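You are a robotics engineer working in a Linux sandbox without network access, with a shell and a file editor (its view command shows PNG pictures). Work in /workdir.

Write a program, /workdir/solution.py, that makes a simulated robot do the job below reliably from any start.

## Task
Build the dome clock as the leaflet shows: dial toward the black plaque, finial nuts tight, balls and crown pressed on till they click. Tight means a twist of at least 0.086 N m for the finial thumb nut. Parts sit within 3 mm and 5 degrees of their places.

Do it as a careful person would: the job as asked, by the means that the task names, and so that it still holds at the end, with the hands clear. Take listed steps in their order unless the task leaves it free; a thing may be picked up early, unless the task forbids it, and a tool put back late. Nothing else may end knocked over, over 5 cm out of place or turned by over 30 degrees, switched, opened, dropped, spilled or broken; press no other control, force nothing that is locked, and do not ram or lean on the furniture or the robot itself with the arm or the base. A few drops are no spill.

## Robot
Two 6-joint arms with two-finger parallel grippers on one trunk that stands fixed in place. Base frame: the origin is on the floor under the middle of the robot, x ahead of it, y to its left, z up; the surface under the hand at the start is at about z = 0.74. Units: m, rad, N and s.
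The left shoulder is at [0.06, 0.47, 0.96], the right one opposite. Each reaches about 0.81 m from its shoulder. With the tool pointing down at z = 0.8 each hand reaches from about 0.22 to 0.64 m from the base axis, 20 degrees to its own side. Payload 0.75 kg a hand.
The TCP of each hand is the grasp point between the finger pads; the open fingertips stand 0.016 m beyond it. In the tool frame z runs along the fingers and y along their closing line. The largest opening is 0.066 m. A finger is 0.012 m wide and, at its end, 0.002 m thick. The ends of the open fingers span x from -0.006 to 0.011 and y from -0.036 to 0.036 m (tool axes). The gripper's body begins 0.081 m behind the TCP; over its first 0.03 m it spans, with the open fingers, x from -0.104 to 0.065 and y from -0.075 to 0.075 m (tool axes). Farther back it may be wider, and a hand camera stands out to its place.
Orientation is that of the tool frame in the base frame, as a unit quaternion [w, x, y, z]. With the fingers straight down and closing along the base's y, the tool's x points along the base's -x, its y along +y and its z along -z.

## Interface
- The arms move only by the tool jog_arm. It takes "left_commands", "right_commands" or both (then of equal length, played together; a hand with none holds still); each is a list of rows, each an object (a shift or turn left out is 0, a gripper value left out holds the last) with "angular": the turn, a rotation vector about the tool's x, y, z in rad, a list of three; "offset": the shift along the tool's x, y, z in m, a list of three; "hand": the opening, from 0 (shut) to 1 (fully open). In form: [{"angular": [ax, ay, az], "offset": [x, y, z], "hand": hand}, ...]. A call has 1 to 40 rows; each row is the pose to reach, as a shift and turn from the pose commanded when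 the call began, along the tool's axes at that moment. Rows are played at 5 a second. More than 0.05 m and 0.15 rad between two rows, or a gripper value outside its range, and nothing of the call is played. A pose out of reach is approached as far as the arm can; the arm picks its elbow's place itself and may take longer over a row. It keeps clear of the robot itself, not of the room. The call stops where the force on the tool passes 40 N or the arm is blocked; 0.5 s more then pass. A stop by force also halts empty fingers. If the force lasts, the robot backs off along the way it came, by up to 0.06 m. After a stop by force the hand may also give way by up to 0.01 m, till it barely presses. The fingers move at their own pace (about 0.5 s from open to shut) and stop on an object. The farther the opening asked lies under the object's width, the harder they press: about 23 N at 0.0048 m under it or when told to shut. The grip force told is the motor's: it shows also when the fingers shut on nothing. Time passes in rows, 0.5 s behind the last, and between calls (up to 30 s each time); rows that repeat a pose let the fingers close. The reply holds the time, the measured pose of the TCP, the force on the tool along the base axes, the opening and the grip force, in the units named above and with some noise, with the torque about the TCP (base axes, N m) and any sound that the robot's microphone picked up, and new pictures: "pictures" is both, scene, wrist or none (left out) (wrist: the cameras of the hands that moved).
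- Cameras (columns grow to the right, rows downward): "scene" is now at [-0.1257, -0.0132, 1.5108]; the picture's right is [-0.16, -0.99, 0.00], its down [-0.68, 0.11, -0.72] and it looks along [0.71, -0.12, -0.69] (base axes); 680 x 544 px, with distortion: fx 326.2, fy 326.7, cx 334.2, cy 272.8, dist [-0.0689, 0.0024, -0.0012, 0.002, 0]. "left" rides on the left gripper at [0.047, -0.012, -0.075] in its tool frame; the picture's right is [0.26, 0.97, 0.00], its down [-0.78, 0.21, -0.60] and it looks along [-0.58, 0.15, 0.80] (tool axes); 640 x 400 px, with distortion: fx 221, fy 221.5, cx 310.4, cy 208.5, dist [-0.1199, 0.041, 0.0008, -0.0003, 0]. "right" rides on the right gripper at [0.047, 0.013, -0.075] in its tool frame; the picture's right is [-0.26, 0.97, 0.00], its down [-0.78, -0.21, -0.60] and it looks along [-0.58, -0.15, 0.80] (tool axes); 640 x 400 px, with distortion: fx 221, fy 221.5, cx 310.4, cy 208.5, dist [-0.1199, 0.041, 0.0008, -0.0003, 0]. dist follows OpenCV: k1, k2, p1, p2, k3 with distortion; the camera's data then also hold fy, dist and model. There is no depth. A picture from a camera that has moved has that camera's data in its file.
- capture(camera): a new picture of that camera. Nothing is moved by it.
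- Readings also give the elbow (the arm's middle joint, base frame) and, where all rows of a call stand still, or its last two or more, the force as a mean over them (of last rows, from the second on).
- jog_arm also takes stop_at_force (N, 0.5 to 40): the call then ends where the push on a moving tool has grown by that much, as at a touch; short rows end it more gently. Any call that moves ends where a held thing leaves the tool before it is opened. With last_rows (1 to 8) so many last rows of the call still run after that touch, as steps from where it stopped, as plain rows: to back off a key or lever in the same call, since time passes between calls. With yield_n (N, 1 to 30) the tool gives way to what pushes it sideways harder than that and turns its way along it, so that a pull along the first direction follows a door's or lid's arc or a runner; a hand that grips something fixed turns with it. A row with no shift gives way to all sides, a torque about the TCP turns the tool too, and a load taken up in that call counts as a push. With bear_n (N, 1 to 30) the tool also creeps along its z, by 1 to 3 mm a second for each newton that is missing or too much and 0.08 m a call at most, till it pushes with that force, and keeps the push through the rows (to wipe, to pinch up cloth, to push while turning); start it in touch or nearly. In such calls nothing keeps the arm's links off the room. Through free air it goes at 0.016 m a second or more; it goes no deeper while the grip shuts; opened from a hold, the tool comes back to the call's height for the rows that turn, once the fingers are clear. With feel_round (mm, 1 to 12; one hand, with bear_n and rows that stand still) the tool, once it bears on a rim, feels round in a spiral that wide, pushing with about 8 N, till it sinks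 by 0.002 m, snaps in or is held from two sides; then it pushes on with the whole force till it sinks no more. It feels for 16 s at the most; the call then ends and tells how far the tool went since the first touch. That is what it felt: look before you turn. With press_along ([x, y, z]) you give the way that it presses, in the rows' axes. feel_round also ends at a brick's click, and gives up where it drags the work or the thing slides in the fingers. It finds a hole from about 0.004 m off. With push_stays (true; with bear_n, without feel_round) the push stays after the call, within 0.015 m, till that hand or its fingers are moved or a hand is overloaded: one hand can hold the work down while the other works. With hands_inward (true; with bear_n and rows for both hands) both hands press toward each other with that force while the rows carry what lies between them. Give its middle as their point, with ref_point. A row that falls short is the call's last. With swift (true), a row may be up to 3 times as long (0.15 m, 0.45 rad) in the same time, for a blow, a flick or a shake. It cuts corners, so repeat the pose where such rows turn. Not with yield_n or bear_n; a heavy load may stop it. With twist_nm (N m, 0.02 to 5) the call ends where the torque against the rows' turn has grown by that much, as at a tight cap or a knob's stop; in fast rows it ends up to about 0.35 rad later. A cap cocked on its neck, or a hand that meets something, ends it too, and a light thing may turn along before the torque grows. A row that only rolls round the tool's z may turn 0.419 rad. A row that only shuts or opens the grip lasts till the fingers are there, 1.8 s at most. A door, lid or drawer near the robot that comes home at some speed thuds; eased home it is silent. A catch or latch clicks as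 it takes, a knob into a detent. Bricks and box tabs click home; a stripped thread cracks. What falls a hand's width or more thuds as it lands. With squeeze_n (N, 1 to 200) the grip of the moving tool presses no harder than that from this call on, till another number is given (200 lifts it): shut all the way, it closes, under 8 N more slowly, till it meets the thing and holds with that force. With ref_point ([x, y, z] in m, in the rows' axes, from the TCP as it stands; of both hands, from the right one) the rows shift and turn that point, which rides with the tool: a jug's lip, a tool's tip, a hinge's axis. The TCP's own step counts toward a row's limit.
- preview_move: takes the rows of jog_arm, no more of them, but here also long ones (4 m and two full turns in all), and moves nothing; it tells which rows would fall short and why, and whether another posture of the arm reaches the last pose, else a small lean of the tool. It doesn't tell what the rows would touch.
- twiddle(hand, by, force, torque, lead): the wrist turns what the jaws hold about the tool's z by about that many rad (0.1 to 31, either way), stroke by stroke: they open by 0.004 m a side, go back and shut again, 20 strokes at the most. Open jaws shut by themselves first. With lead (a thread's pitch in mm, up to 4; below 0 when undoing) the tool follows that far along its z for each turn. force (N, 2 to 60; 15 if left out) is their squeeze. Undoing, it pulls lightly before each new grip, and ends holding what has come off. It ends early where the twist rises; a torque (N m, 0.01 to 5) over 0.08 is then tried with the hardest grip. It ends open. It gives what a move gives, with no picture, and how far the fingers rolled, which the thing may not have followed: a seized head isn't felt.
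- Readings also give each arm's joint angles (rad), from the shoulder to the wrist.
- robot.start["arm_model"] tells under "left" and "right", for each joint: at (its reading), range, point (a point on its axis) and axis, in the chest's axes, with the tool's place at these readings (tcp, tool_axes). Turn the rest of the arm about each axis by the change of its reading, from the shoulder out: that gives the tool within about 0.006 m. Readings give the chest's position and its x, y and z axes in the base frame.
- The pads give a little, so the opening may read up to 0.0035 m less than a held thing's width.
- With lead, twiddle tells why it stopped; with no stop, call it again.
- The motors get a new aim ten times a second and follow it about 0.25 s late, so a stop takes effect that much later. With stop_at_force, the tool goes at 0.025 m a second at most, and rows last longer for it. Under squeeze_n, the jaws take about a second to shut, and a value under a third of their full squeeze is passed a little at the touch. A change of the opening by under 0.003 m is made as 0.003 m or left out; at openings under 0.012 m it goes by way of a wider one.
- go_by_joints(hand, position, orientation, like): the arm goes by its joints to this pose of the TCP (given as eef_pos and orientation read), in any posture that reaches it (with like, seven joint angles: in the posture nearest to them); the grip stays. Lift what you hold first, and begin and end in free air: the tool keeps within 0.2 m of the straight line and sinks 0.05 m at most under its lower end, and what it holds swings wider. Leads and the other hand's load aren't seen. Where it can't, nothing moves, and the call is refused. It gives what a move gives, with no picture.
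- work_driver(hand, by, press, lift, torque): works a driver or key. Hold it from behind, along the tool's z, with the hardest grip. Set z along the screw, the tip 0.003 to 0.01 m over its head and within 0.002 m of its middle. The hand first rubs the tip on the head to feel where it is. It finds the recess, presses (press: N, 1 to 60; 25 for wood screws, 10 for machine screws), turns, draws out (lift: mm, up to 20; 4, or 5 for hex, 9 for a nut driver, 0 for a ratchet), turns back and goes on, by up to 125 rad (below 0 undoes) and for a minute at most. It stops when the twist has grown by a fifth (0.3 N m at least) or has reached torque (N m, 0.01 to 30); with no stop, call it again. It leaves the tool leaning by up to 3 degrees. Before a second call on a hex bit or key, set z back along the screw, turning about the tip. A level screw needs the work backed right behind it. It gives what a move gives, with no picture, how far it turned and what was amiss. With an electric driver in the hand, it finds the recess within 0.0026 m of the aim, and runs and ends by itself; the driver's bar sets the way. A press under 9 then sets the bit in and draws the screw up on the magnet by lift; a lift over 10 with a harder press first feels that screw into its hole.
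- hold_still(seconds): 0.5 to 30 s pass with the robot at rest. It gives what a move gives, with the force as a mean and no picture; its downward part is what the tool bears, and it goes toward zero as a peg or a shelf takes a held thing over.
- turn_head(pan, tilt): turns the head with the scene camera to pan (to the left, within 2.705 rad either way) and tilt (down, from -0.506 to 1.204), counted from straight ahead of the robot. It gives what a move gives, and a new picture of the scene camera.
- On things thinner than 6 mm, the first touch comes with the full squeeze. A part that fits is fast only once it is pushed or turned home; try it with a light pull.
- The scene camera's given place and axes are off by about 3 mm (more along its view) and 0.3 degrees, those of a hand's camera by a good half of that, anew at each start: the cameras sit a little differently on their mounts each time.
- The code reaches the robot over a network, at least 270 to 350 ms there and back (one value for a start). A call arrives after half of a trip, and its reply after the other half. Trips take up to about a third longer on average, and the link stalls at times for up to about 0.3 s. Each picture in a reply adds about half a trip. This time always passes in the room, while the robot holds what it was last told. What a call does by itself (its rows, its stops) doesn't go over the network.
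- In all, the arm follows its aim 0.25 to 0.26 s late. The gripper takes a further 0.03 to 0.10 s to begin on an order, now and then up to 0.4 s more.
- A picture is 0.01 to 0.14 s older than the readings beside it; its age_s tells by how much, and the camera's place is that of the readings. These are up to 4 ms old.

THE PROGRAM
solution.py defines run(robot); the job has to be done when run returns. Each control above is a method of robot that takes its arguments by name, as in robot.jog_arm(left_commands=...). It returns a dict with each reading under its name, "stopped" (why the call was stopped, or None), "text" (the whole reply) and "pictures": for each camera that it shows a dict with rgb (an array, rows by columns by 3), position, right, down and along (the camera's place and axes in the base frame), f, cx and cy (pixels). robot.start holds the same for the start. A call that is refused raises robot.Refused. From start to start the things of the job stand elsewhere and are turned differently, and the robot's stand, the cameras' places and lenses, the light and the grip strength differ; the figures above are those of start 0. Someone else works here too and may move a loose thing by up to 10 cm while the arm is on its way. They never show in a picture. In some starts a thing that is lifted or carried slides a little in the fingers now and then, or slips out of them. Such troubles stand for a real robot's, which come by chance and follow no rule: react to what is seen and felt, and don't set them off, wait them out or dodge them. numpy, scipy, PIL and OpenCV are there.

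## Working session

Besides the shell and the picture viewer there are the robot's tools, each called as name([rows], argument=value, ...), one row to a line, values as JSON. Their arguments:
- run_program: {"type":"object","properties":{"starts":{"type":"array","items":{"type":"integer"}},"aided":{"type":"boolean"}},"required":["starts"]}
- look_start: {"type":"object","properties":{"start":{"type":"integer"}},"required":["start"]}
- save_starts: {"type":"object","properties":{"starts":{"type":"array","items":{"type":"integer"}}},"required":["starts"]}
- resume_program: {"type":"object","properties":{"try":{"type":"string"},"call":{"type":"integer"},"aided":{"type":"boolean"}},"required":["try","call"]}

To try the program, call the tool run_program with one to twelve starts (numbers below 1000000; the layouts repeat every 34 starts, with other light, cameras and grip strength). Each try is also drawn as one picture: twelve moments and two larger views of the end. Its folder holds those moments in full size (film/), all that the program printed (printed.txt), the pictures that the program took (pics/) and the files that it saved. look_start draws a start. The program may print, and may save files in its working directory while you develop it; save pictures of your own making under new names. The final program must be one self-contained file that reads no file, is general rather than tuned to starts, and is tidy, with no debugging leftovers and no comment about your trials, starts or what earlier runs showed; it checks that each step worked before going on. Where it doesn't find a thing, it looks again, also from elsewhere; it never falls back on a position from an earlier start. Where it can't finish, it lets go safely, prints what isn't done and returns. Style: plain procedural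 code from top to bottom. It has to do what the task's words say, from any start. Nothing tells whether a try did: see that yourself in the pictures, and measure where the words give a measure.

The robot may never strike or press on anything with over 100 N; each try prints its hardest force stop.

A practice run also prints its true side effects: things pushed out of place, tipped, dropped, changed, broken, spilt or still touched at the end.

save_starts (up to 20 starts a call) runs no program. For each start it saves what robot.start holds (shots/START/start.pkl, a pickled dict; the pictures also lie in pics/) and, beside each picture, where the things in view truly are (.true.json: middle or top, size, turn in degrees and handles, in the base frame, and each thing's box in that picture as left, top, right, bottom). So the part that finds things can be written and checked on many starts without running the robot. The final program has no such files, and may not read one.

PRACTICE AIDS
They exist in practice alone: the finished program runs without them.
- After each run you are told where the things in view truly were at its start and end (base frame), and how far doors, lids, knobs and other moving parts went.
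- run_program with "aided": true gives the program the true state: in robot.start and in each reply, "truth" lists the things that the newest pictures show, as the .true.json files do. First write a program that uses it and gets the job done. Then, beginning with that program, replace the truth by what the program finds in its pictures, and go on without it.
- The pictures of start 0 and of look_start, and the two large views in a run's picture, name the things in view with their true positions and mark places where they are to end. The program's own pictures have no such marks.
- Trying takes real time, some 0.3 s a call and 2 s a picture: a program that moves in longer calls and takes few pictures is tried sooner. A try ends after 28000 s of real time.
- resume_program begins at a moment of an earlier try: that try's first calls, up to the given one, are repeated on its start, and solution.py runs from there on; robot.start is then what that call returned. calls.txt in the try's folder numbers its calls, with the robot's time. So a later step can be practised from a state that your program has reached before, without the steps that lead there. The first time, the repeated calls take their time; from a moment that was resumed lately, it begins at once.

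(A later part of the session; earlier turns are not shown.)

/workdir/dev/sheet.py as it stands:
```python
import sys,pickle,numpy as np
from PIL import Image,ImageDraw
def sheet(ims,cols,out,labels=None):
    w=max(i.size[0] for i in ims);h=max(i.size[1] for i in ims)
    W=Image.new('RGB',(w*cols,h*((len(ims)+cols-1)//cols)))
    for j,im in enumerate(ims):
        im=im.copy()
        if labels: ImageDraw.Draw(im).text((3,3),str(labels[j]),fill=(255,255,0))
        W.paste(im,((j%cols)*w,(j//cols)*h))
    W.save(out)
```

View /workdir/tmp/a.png

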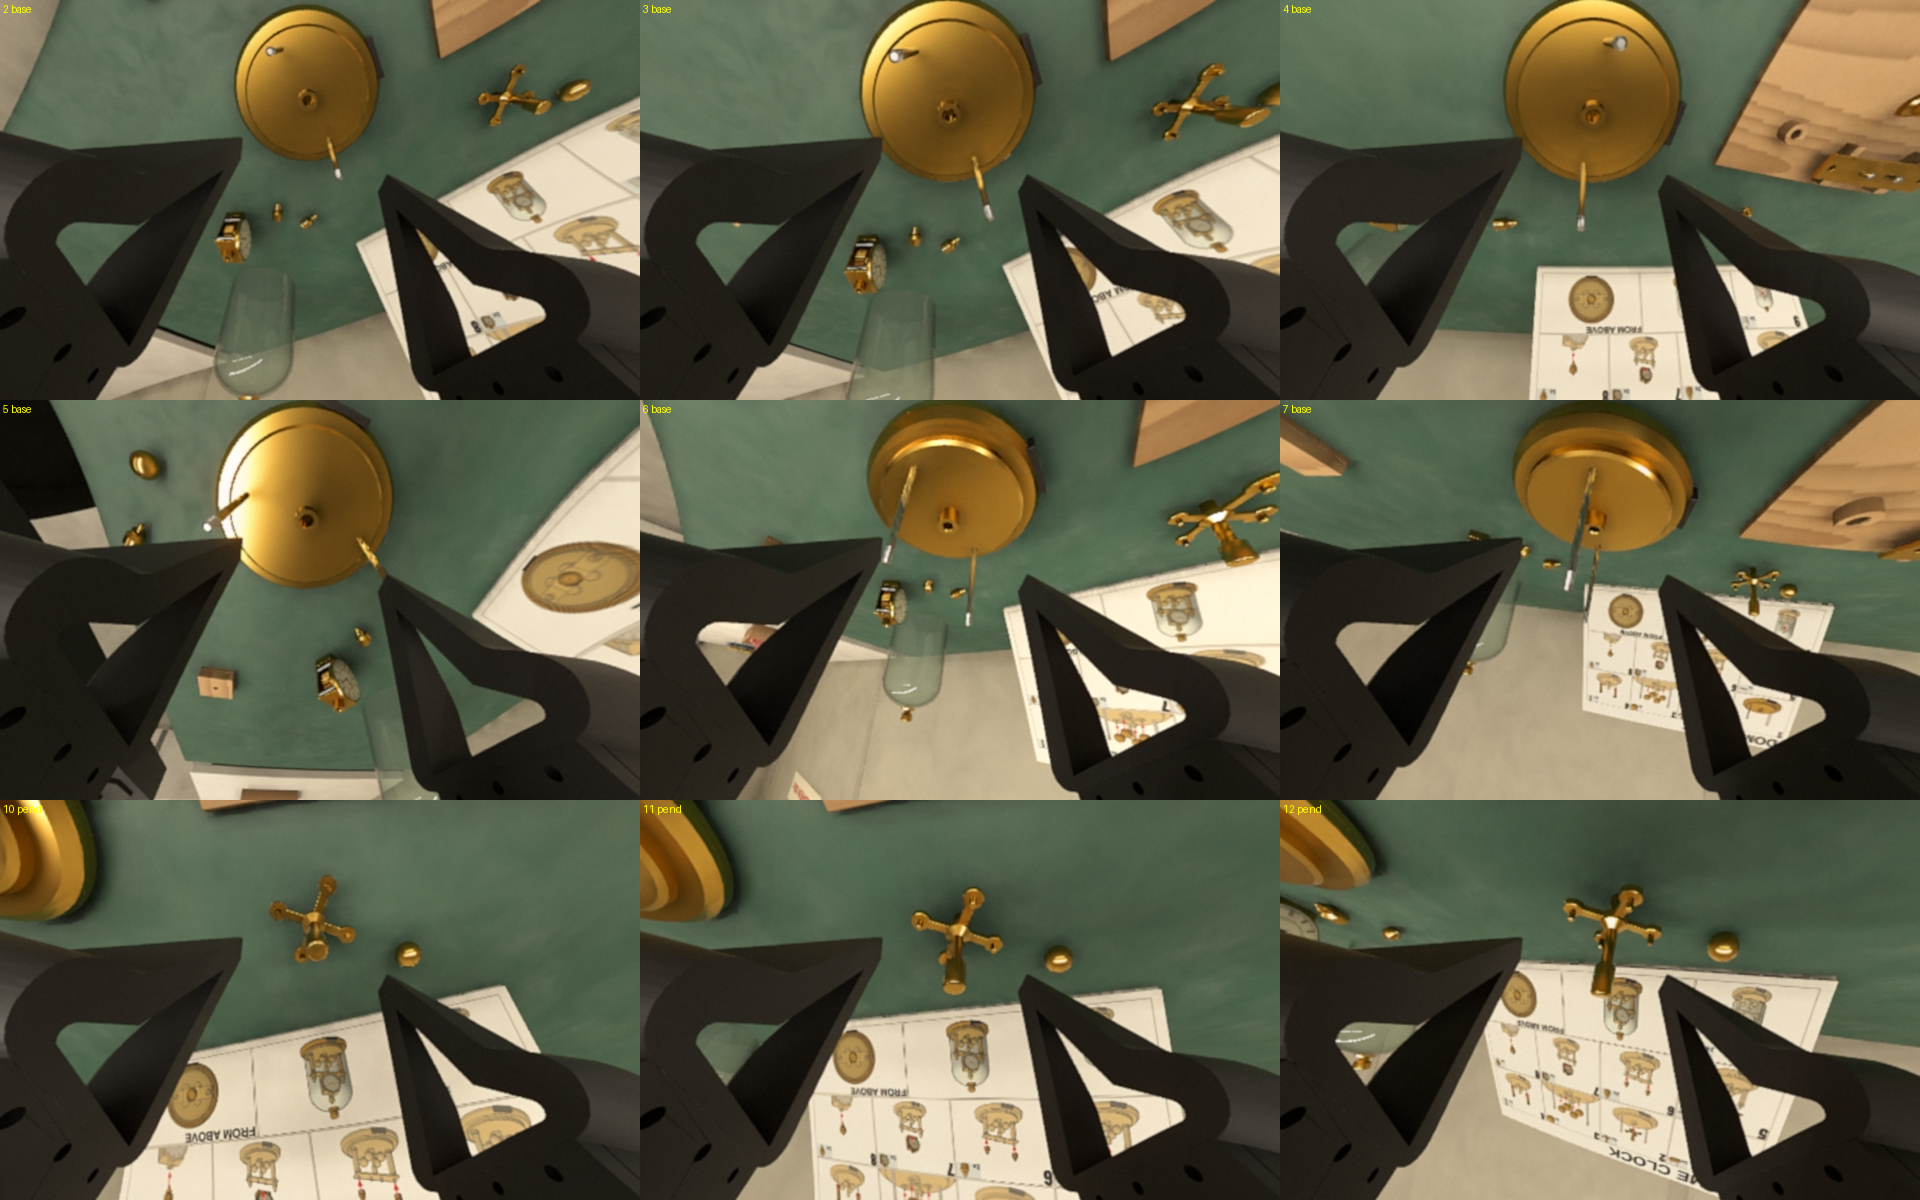

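View /workdir/tmp/b.png

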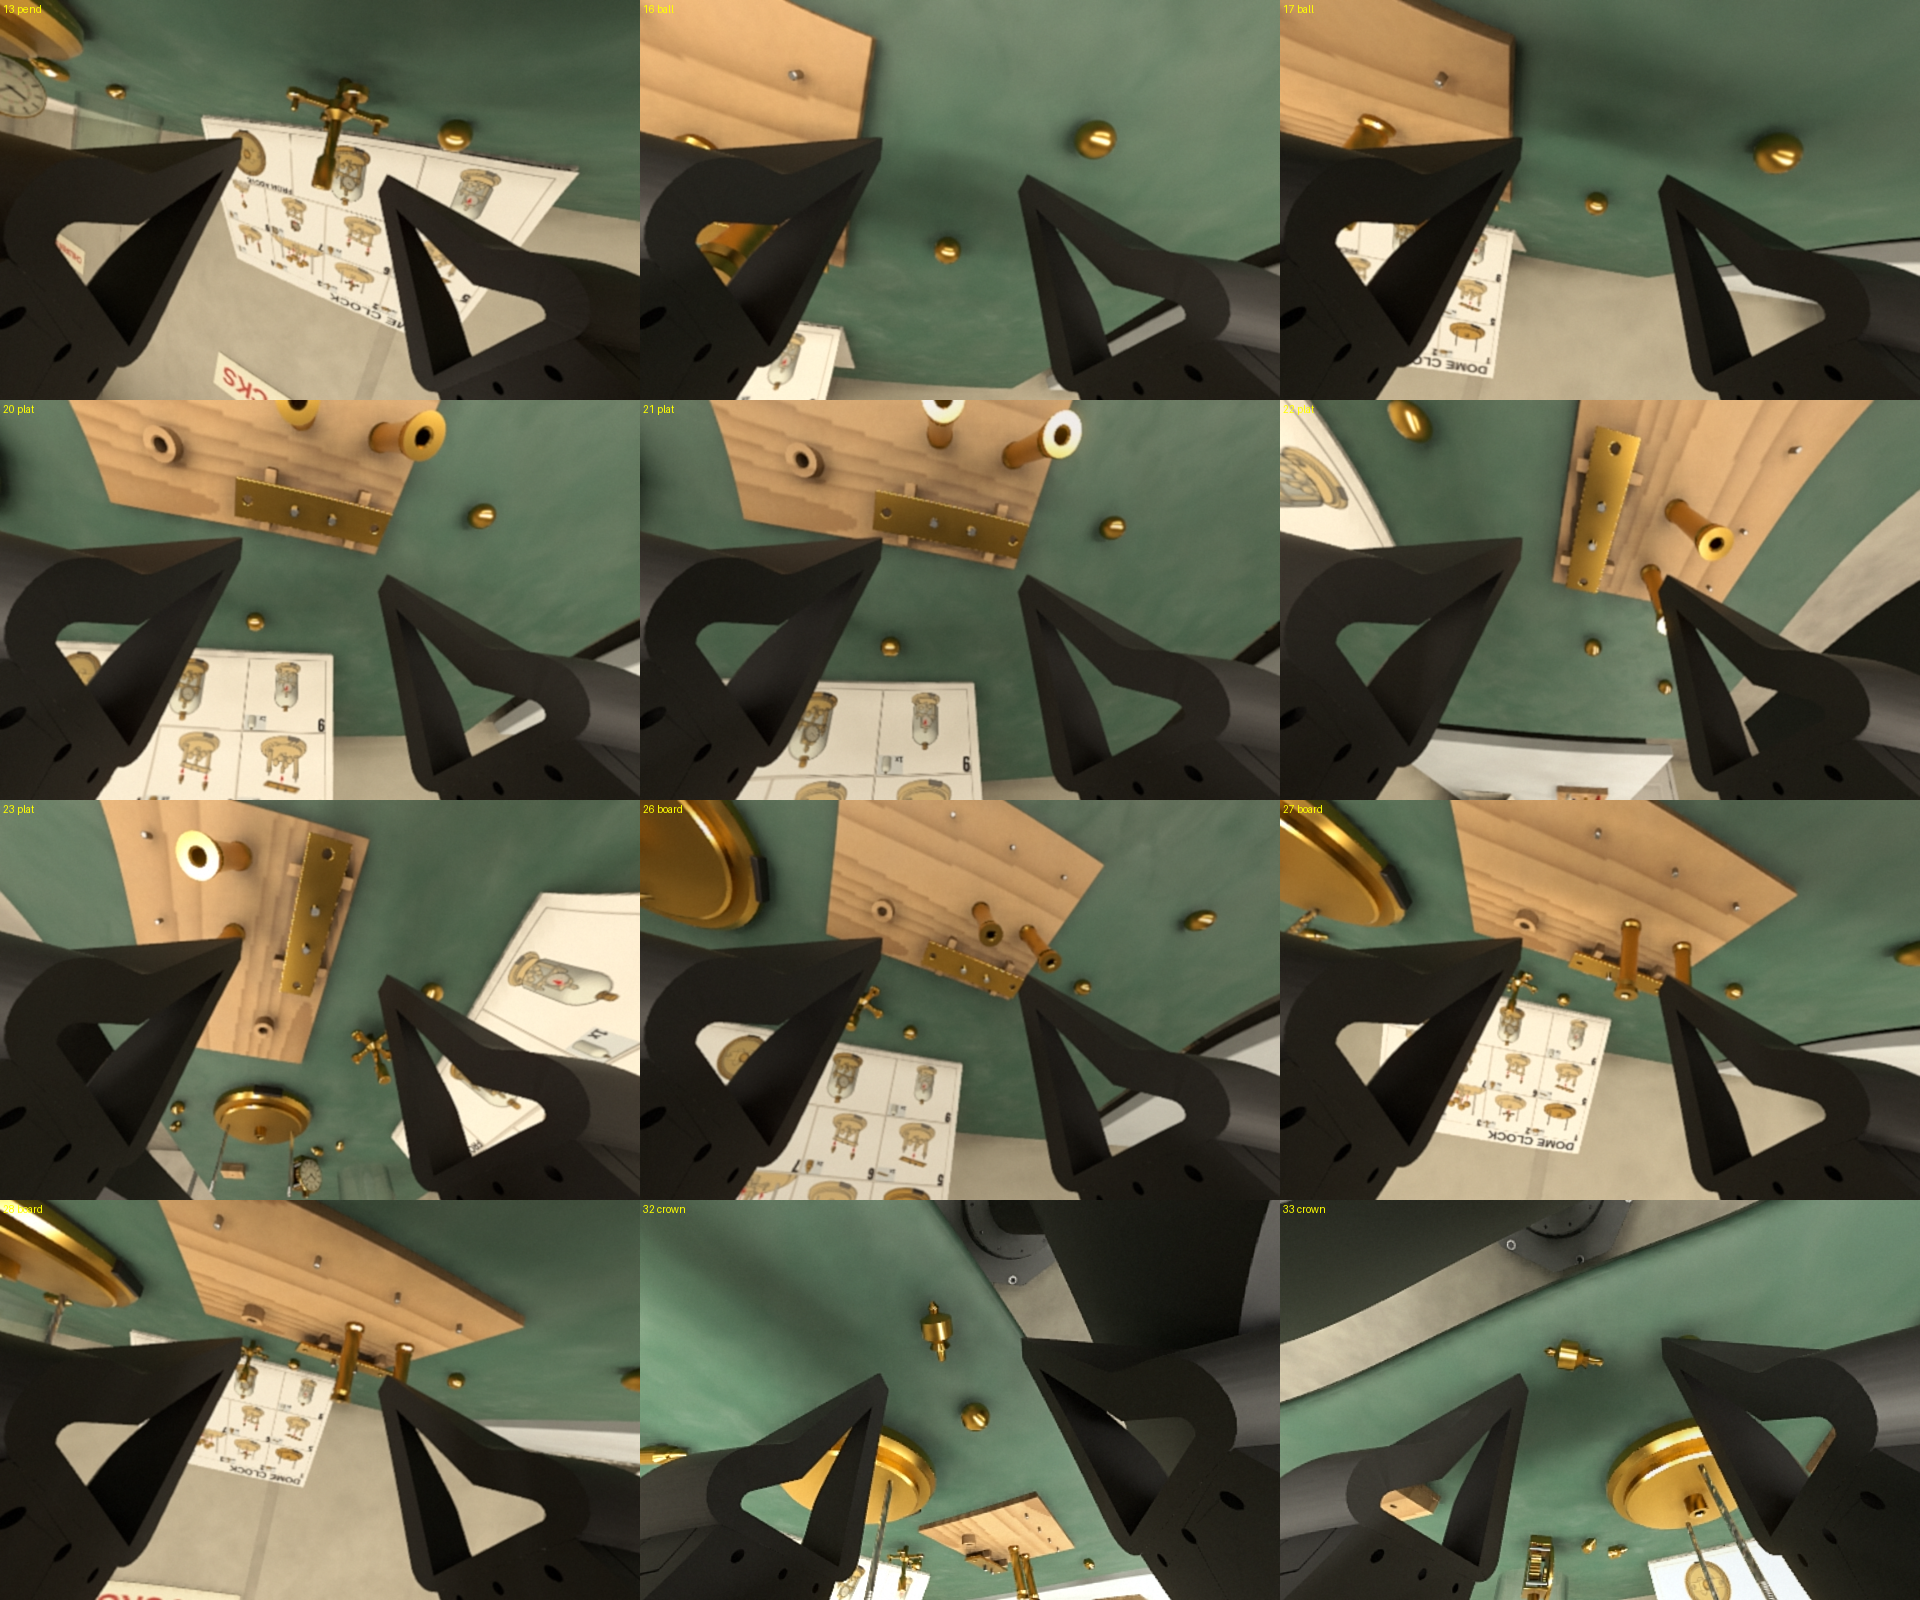

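```bash
cd /workdir; cat > dev/cam.py <<'E'
import numpy as np, cv2
def campose(p): return np.array([p['right'],p['down'],p['along']],float).T, np.array(p['position'],float)
def orth(R):
    u,s,vt=np.linalg.svd(R); return u@vt
def proj_c(p,X):
    x=X[...,0]/X[...,2];y=X[...,1]/X[...,2];r2=x*x+y*y;k1,k2,p1,p2,k3=p['dist']
    f=1+k1*r2+k2*r2*r2+k3*r2**3
    return np.stack([p['f']*(x*f+2*p1*x*y+p2*(r2+2*x*x))+p['cx'],p['fy']*(y*f+p1*(r2+2*y*y)+2*p2*x*y)+p['cy']],-1)
def proj(p,X,pose=None):
    R,t=pose or campose(p); return proj_c(p,(np.array(X,float)-t)@R)
def unproj_c(p,uv):
    uv=np.array(uv,float); xd=(uv[...,0]-p['cx'])/p['f'];yd=(uv[...,1]-p['cy'])/p['fy'];x=xd.copy();y=yd.copy();k1,k2,p1,p2,k3=p['dist']
    for _ in range(30):
        r2=x*x+y*y;f=1+k1*r2+k2*r2*r2+k3*r2**3
        x=(xd-2*p1*x*y-p2*(r2+2*x*x))/f;y=(yd-p1*(r2+2*y*y)-2*p2*x*y)/f
    return np.stack([x,y,np.ones_like(x)],-1)
E
python3 - <<'E'
import sys; sys.path.insert(0,'dev')
from sheet import *; from cam import *
L=pickle.load(open('runs/004_start12/log.pkl','rb'))
print(L[2].keys()); print(L[2]['truth'][:2])
ims=[]
for i in [2,3,5,20,26,32]:
    r=L[i]; p=list(r['pictures'].values())[0]; im=p['rgb'].copy()
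    for t in r['truth']:
        c=np.array(t['centre']); u=proj(p,c); cv2.circle(im,tuple(int(x) for x in u),2,(255,0,255),-1)
        if 'box' in t: b=t['box']; cv2.rectangle(im,b[:2],b[2:],(0,255,255),1)
        if t['name']=='clock base':
            a=np.linspace(0,6.3,100)
            for q in proj(p,np.c_[c[0]+.077*np.cos(a),c[1]+.077*np.sin(a),a*0+0.74]): cv2.circle(im,tuple(int(x) for x in q),0,(255,0,0),-1)
    ims.append(Image.fromarray(im))
sheet(ims,3,'tmp/a.png')
def crop(i,cx,cy,r,s):
    p=list(L[i]['pictures'].values())[0]['rgb']; return Image.fromarray(p).crop((cx-r,cy-r,cx+r,cy+r)).resize((2*r*s,2*r*s),Image.BICUBIC)
sheet([crop(10,315,120,60,4),crop(11,315,135,60,4),crop(12,330,140,60,4),crop(13,335,135,60,4),crop(32,297,130,40,6),crop(33,293,155,40,6),crop(6,308,118,40,6),crop(3,308,112,40,6),crop(23,200,60,40,6),crop(22,335,60,40,6),crop(22,320,120,40,6),crop(17,497,152,40,6)],4,'tmp/b.png')
E
```

```text
dict_keys(['stopped', 'text', 'time', 'left_eef_pos', 'left_orientation', 'left_wrist_force', 'left_wrist_torque', 'left_gripper_width', 'left_gripper_force', 'left_joint angles', 'left_elbow', 'right_eef_pos', 'right_orientation', 'right_wrist_force', 'right_wrist_torque', 'right_gripper_width', 'right_gripper_force', 'right_joint angles', 'right_elbow', "left joints allow a turn about the tool's z of", 'chest position', 'chest axes', 'head pan, tilt', 'truth', 'pictures', 'tag', 'cmd'])
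[{'name': 'clock base', 'centre': [0.392, 0.031, 0.796], 'size': [0.154, 0.156, 0.113], 'yaw': 172.0, 'tilt': 0, 'foot_top_z': [0.74, 0.853]}, {'name': 'pendulum', 'centre': [0.521, 0.209, 0.772], 'size': [0.047, 0.047, 0.064], 'yaw': 101.0, 'tilt': 0, 'foot_top_z': [0.74, 0.804]}]Traceback (most recent call last):
  File "<stdin>", line 9, in <module>
cv2.error: OpenCV(4.12.0) :-1: error: (-5:Bad argument) in function 'circle'
> Overload resolution failed:
>  - Can't parse 'center'. Sequence item with index 0 has a wrong type
>  - Can't parse 'center'. Sequence item with index 0 has a wrong type
```

View /workdir/tmp/a.png

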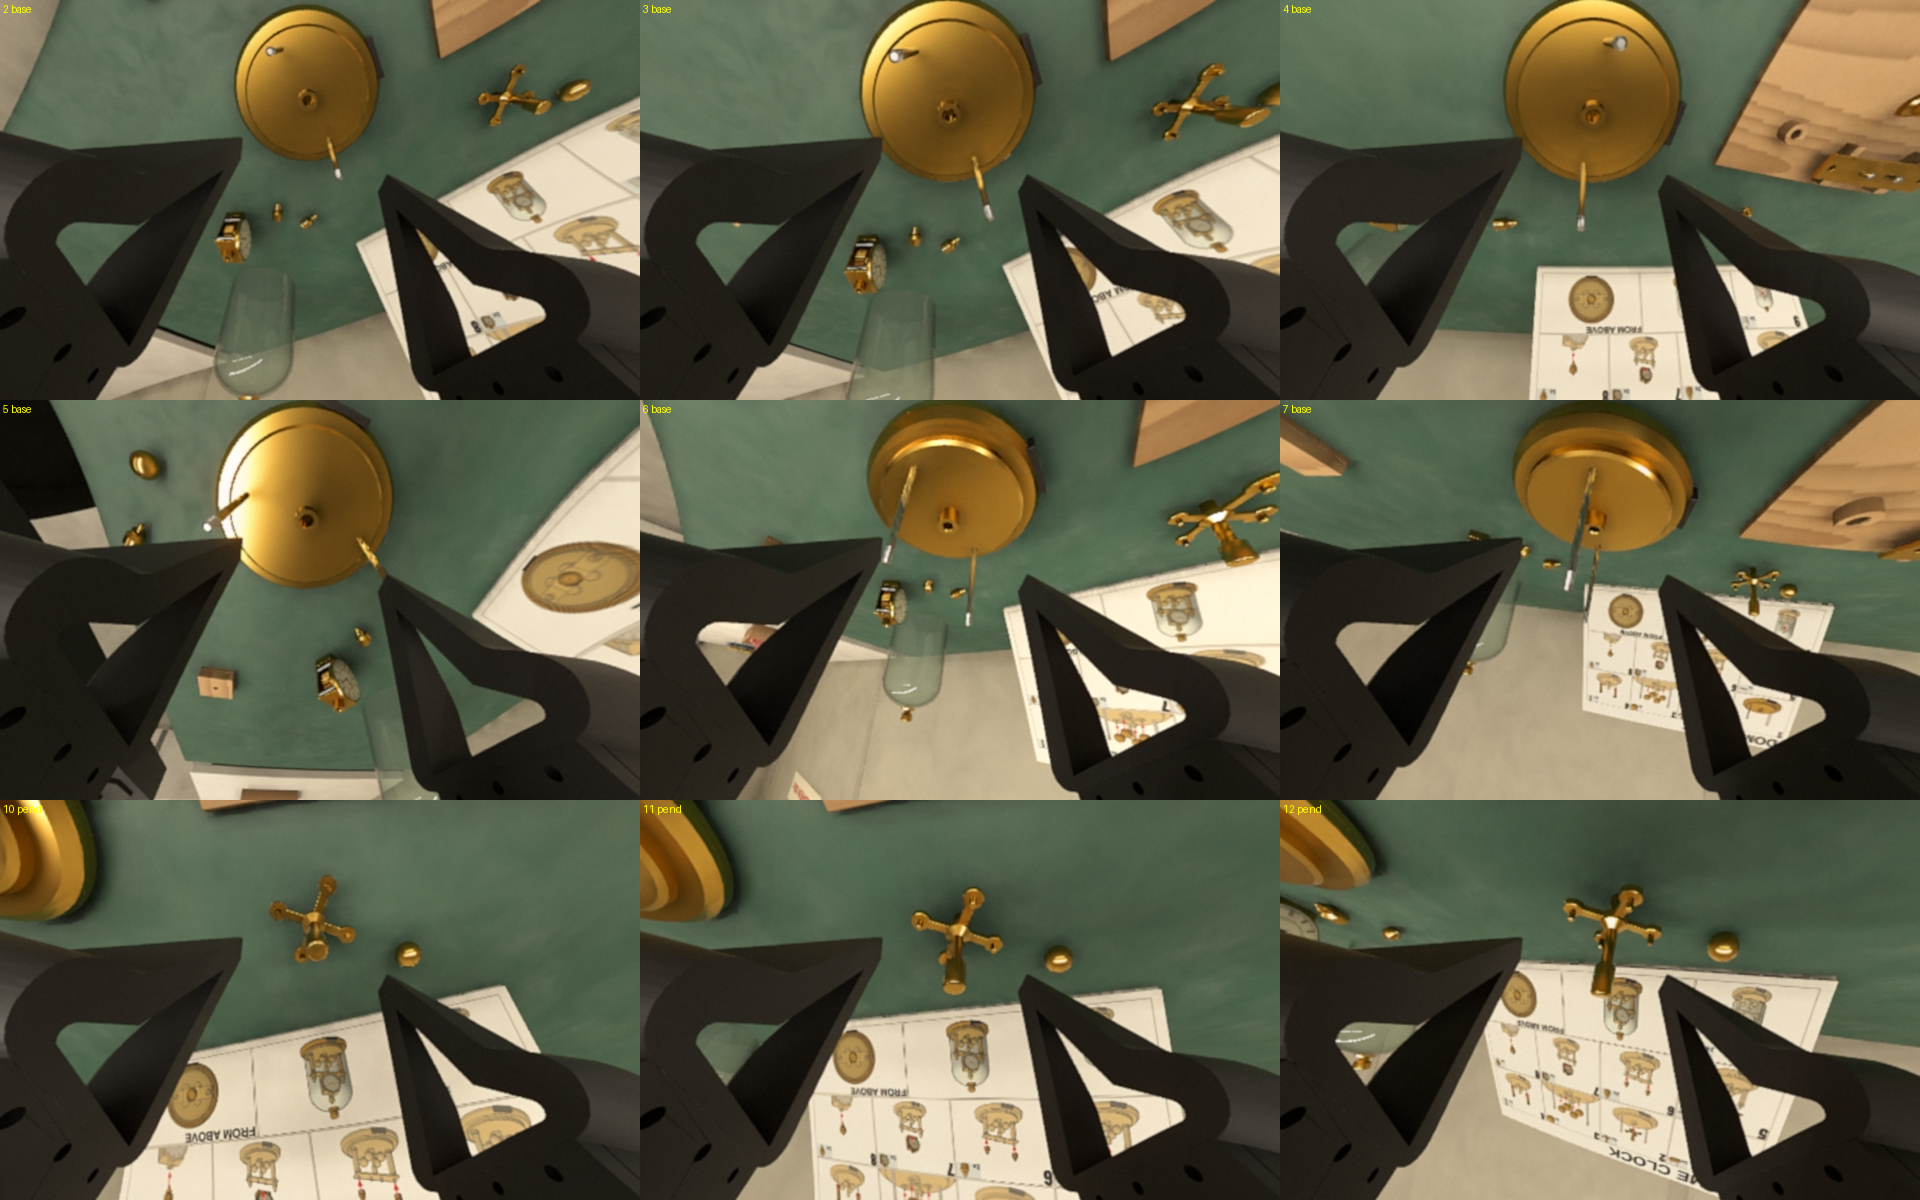

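View /workdir/tmp/b.png

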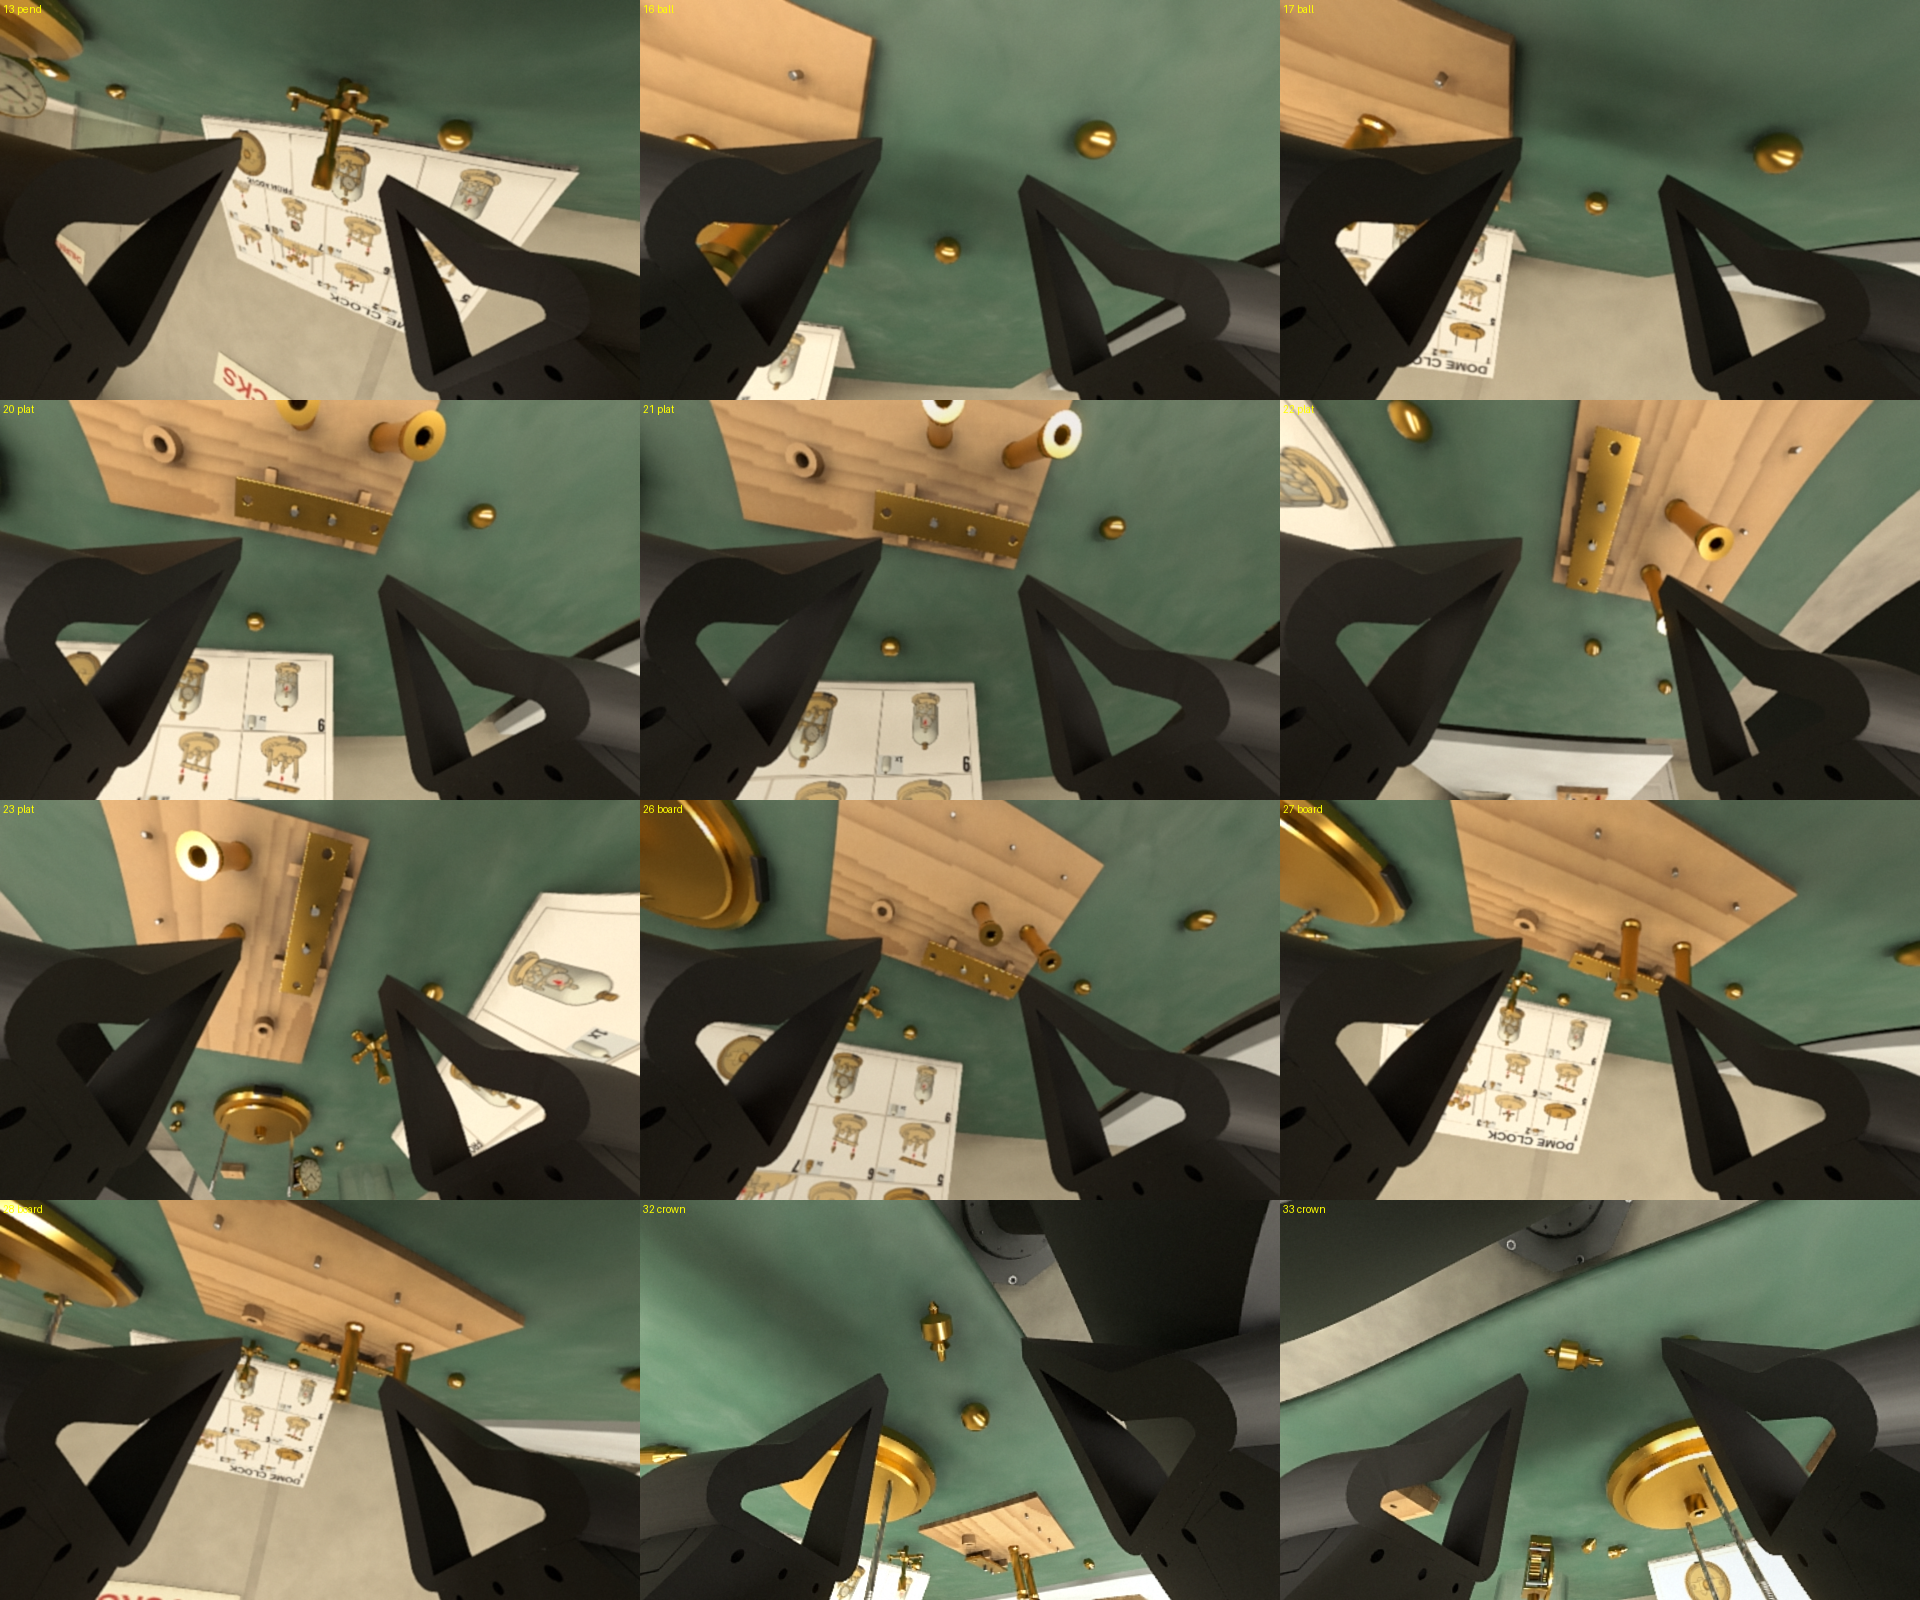

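```bash
cd /workdir; python3 - <<'E'
import sys; sys.path.insert(0,'dev')
from sheet import *; from cam import *
L=pickle.load(open('runs/004_start12/log.pkl','rb'))
ims=[]
for i in [2,5,26,32]:
    r=L[i]; p=list(r['pictures'].values())[0]; im=p['rgb'].copy()
    for t in r['truth']:
        c=np.array(t['centre']); u=np.clip(proj(p,c),-999,999); cv2.circle(im,tuple(int(x) for x in u),2,(255,0,255),-1)
        if t['name']=='clock base':
            a=np.linspace(0,6.3,100)
            for q in np.clip(proj(p,np.c_[c[0]+.077*np.cos(a),c[1]+.077*np.sin(a),a*0+0.74]),-999,999): cv2.circle(im,tuple(int(x) for x in q),1,(255,0,0),-1)
    ims.append(Image.fromarray(im))
sheet(ims,2,'tmp/a.png')
def crop(i,cx,cy,r,s):
    p=list(L[i]['pictures'].values())[0]['rgb']; return Image.fromarray(p).crop((cx-r,cy-r,cx+r,cy+r)).resize((int(2*r*s),int(2*r*s)),Image.BICUBIC)
sheet([crop(10,315,120,60,3),crop(11,315,135,60,3),crop(12,330,140,60,3),crop(13,335,135,60,3),crop(32,297,130,40,4.5),crop(33,293,155,40,4.5),crop(6,308,118,30,6),crop(3,308,112,30,6),crop(23,200,60,40,4.5),crop(22,335,60,40,4.5),crop(22,320,120,40,4.5),crop(6,255,135,40,4.5)],4,'tmp/b.png')
print('ok')
E
```

```text
ok
```

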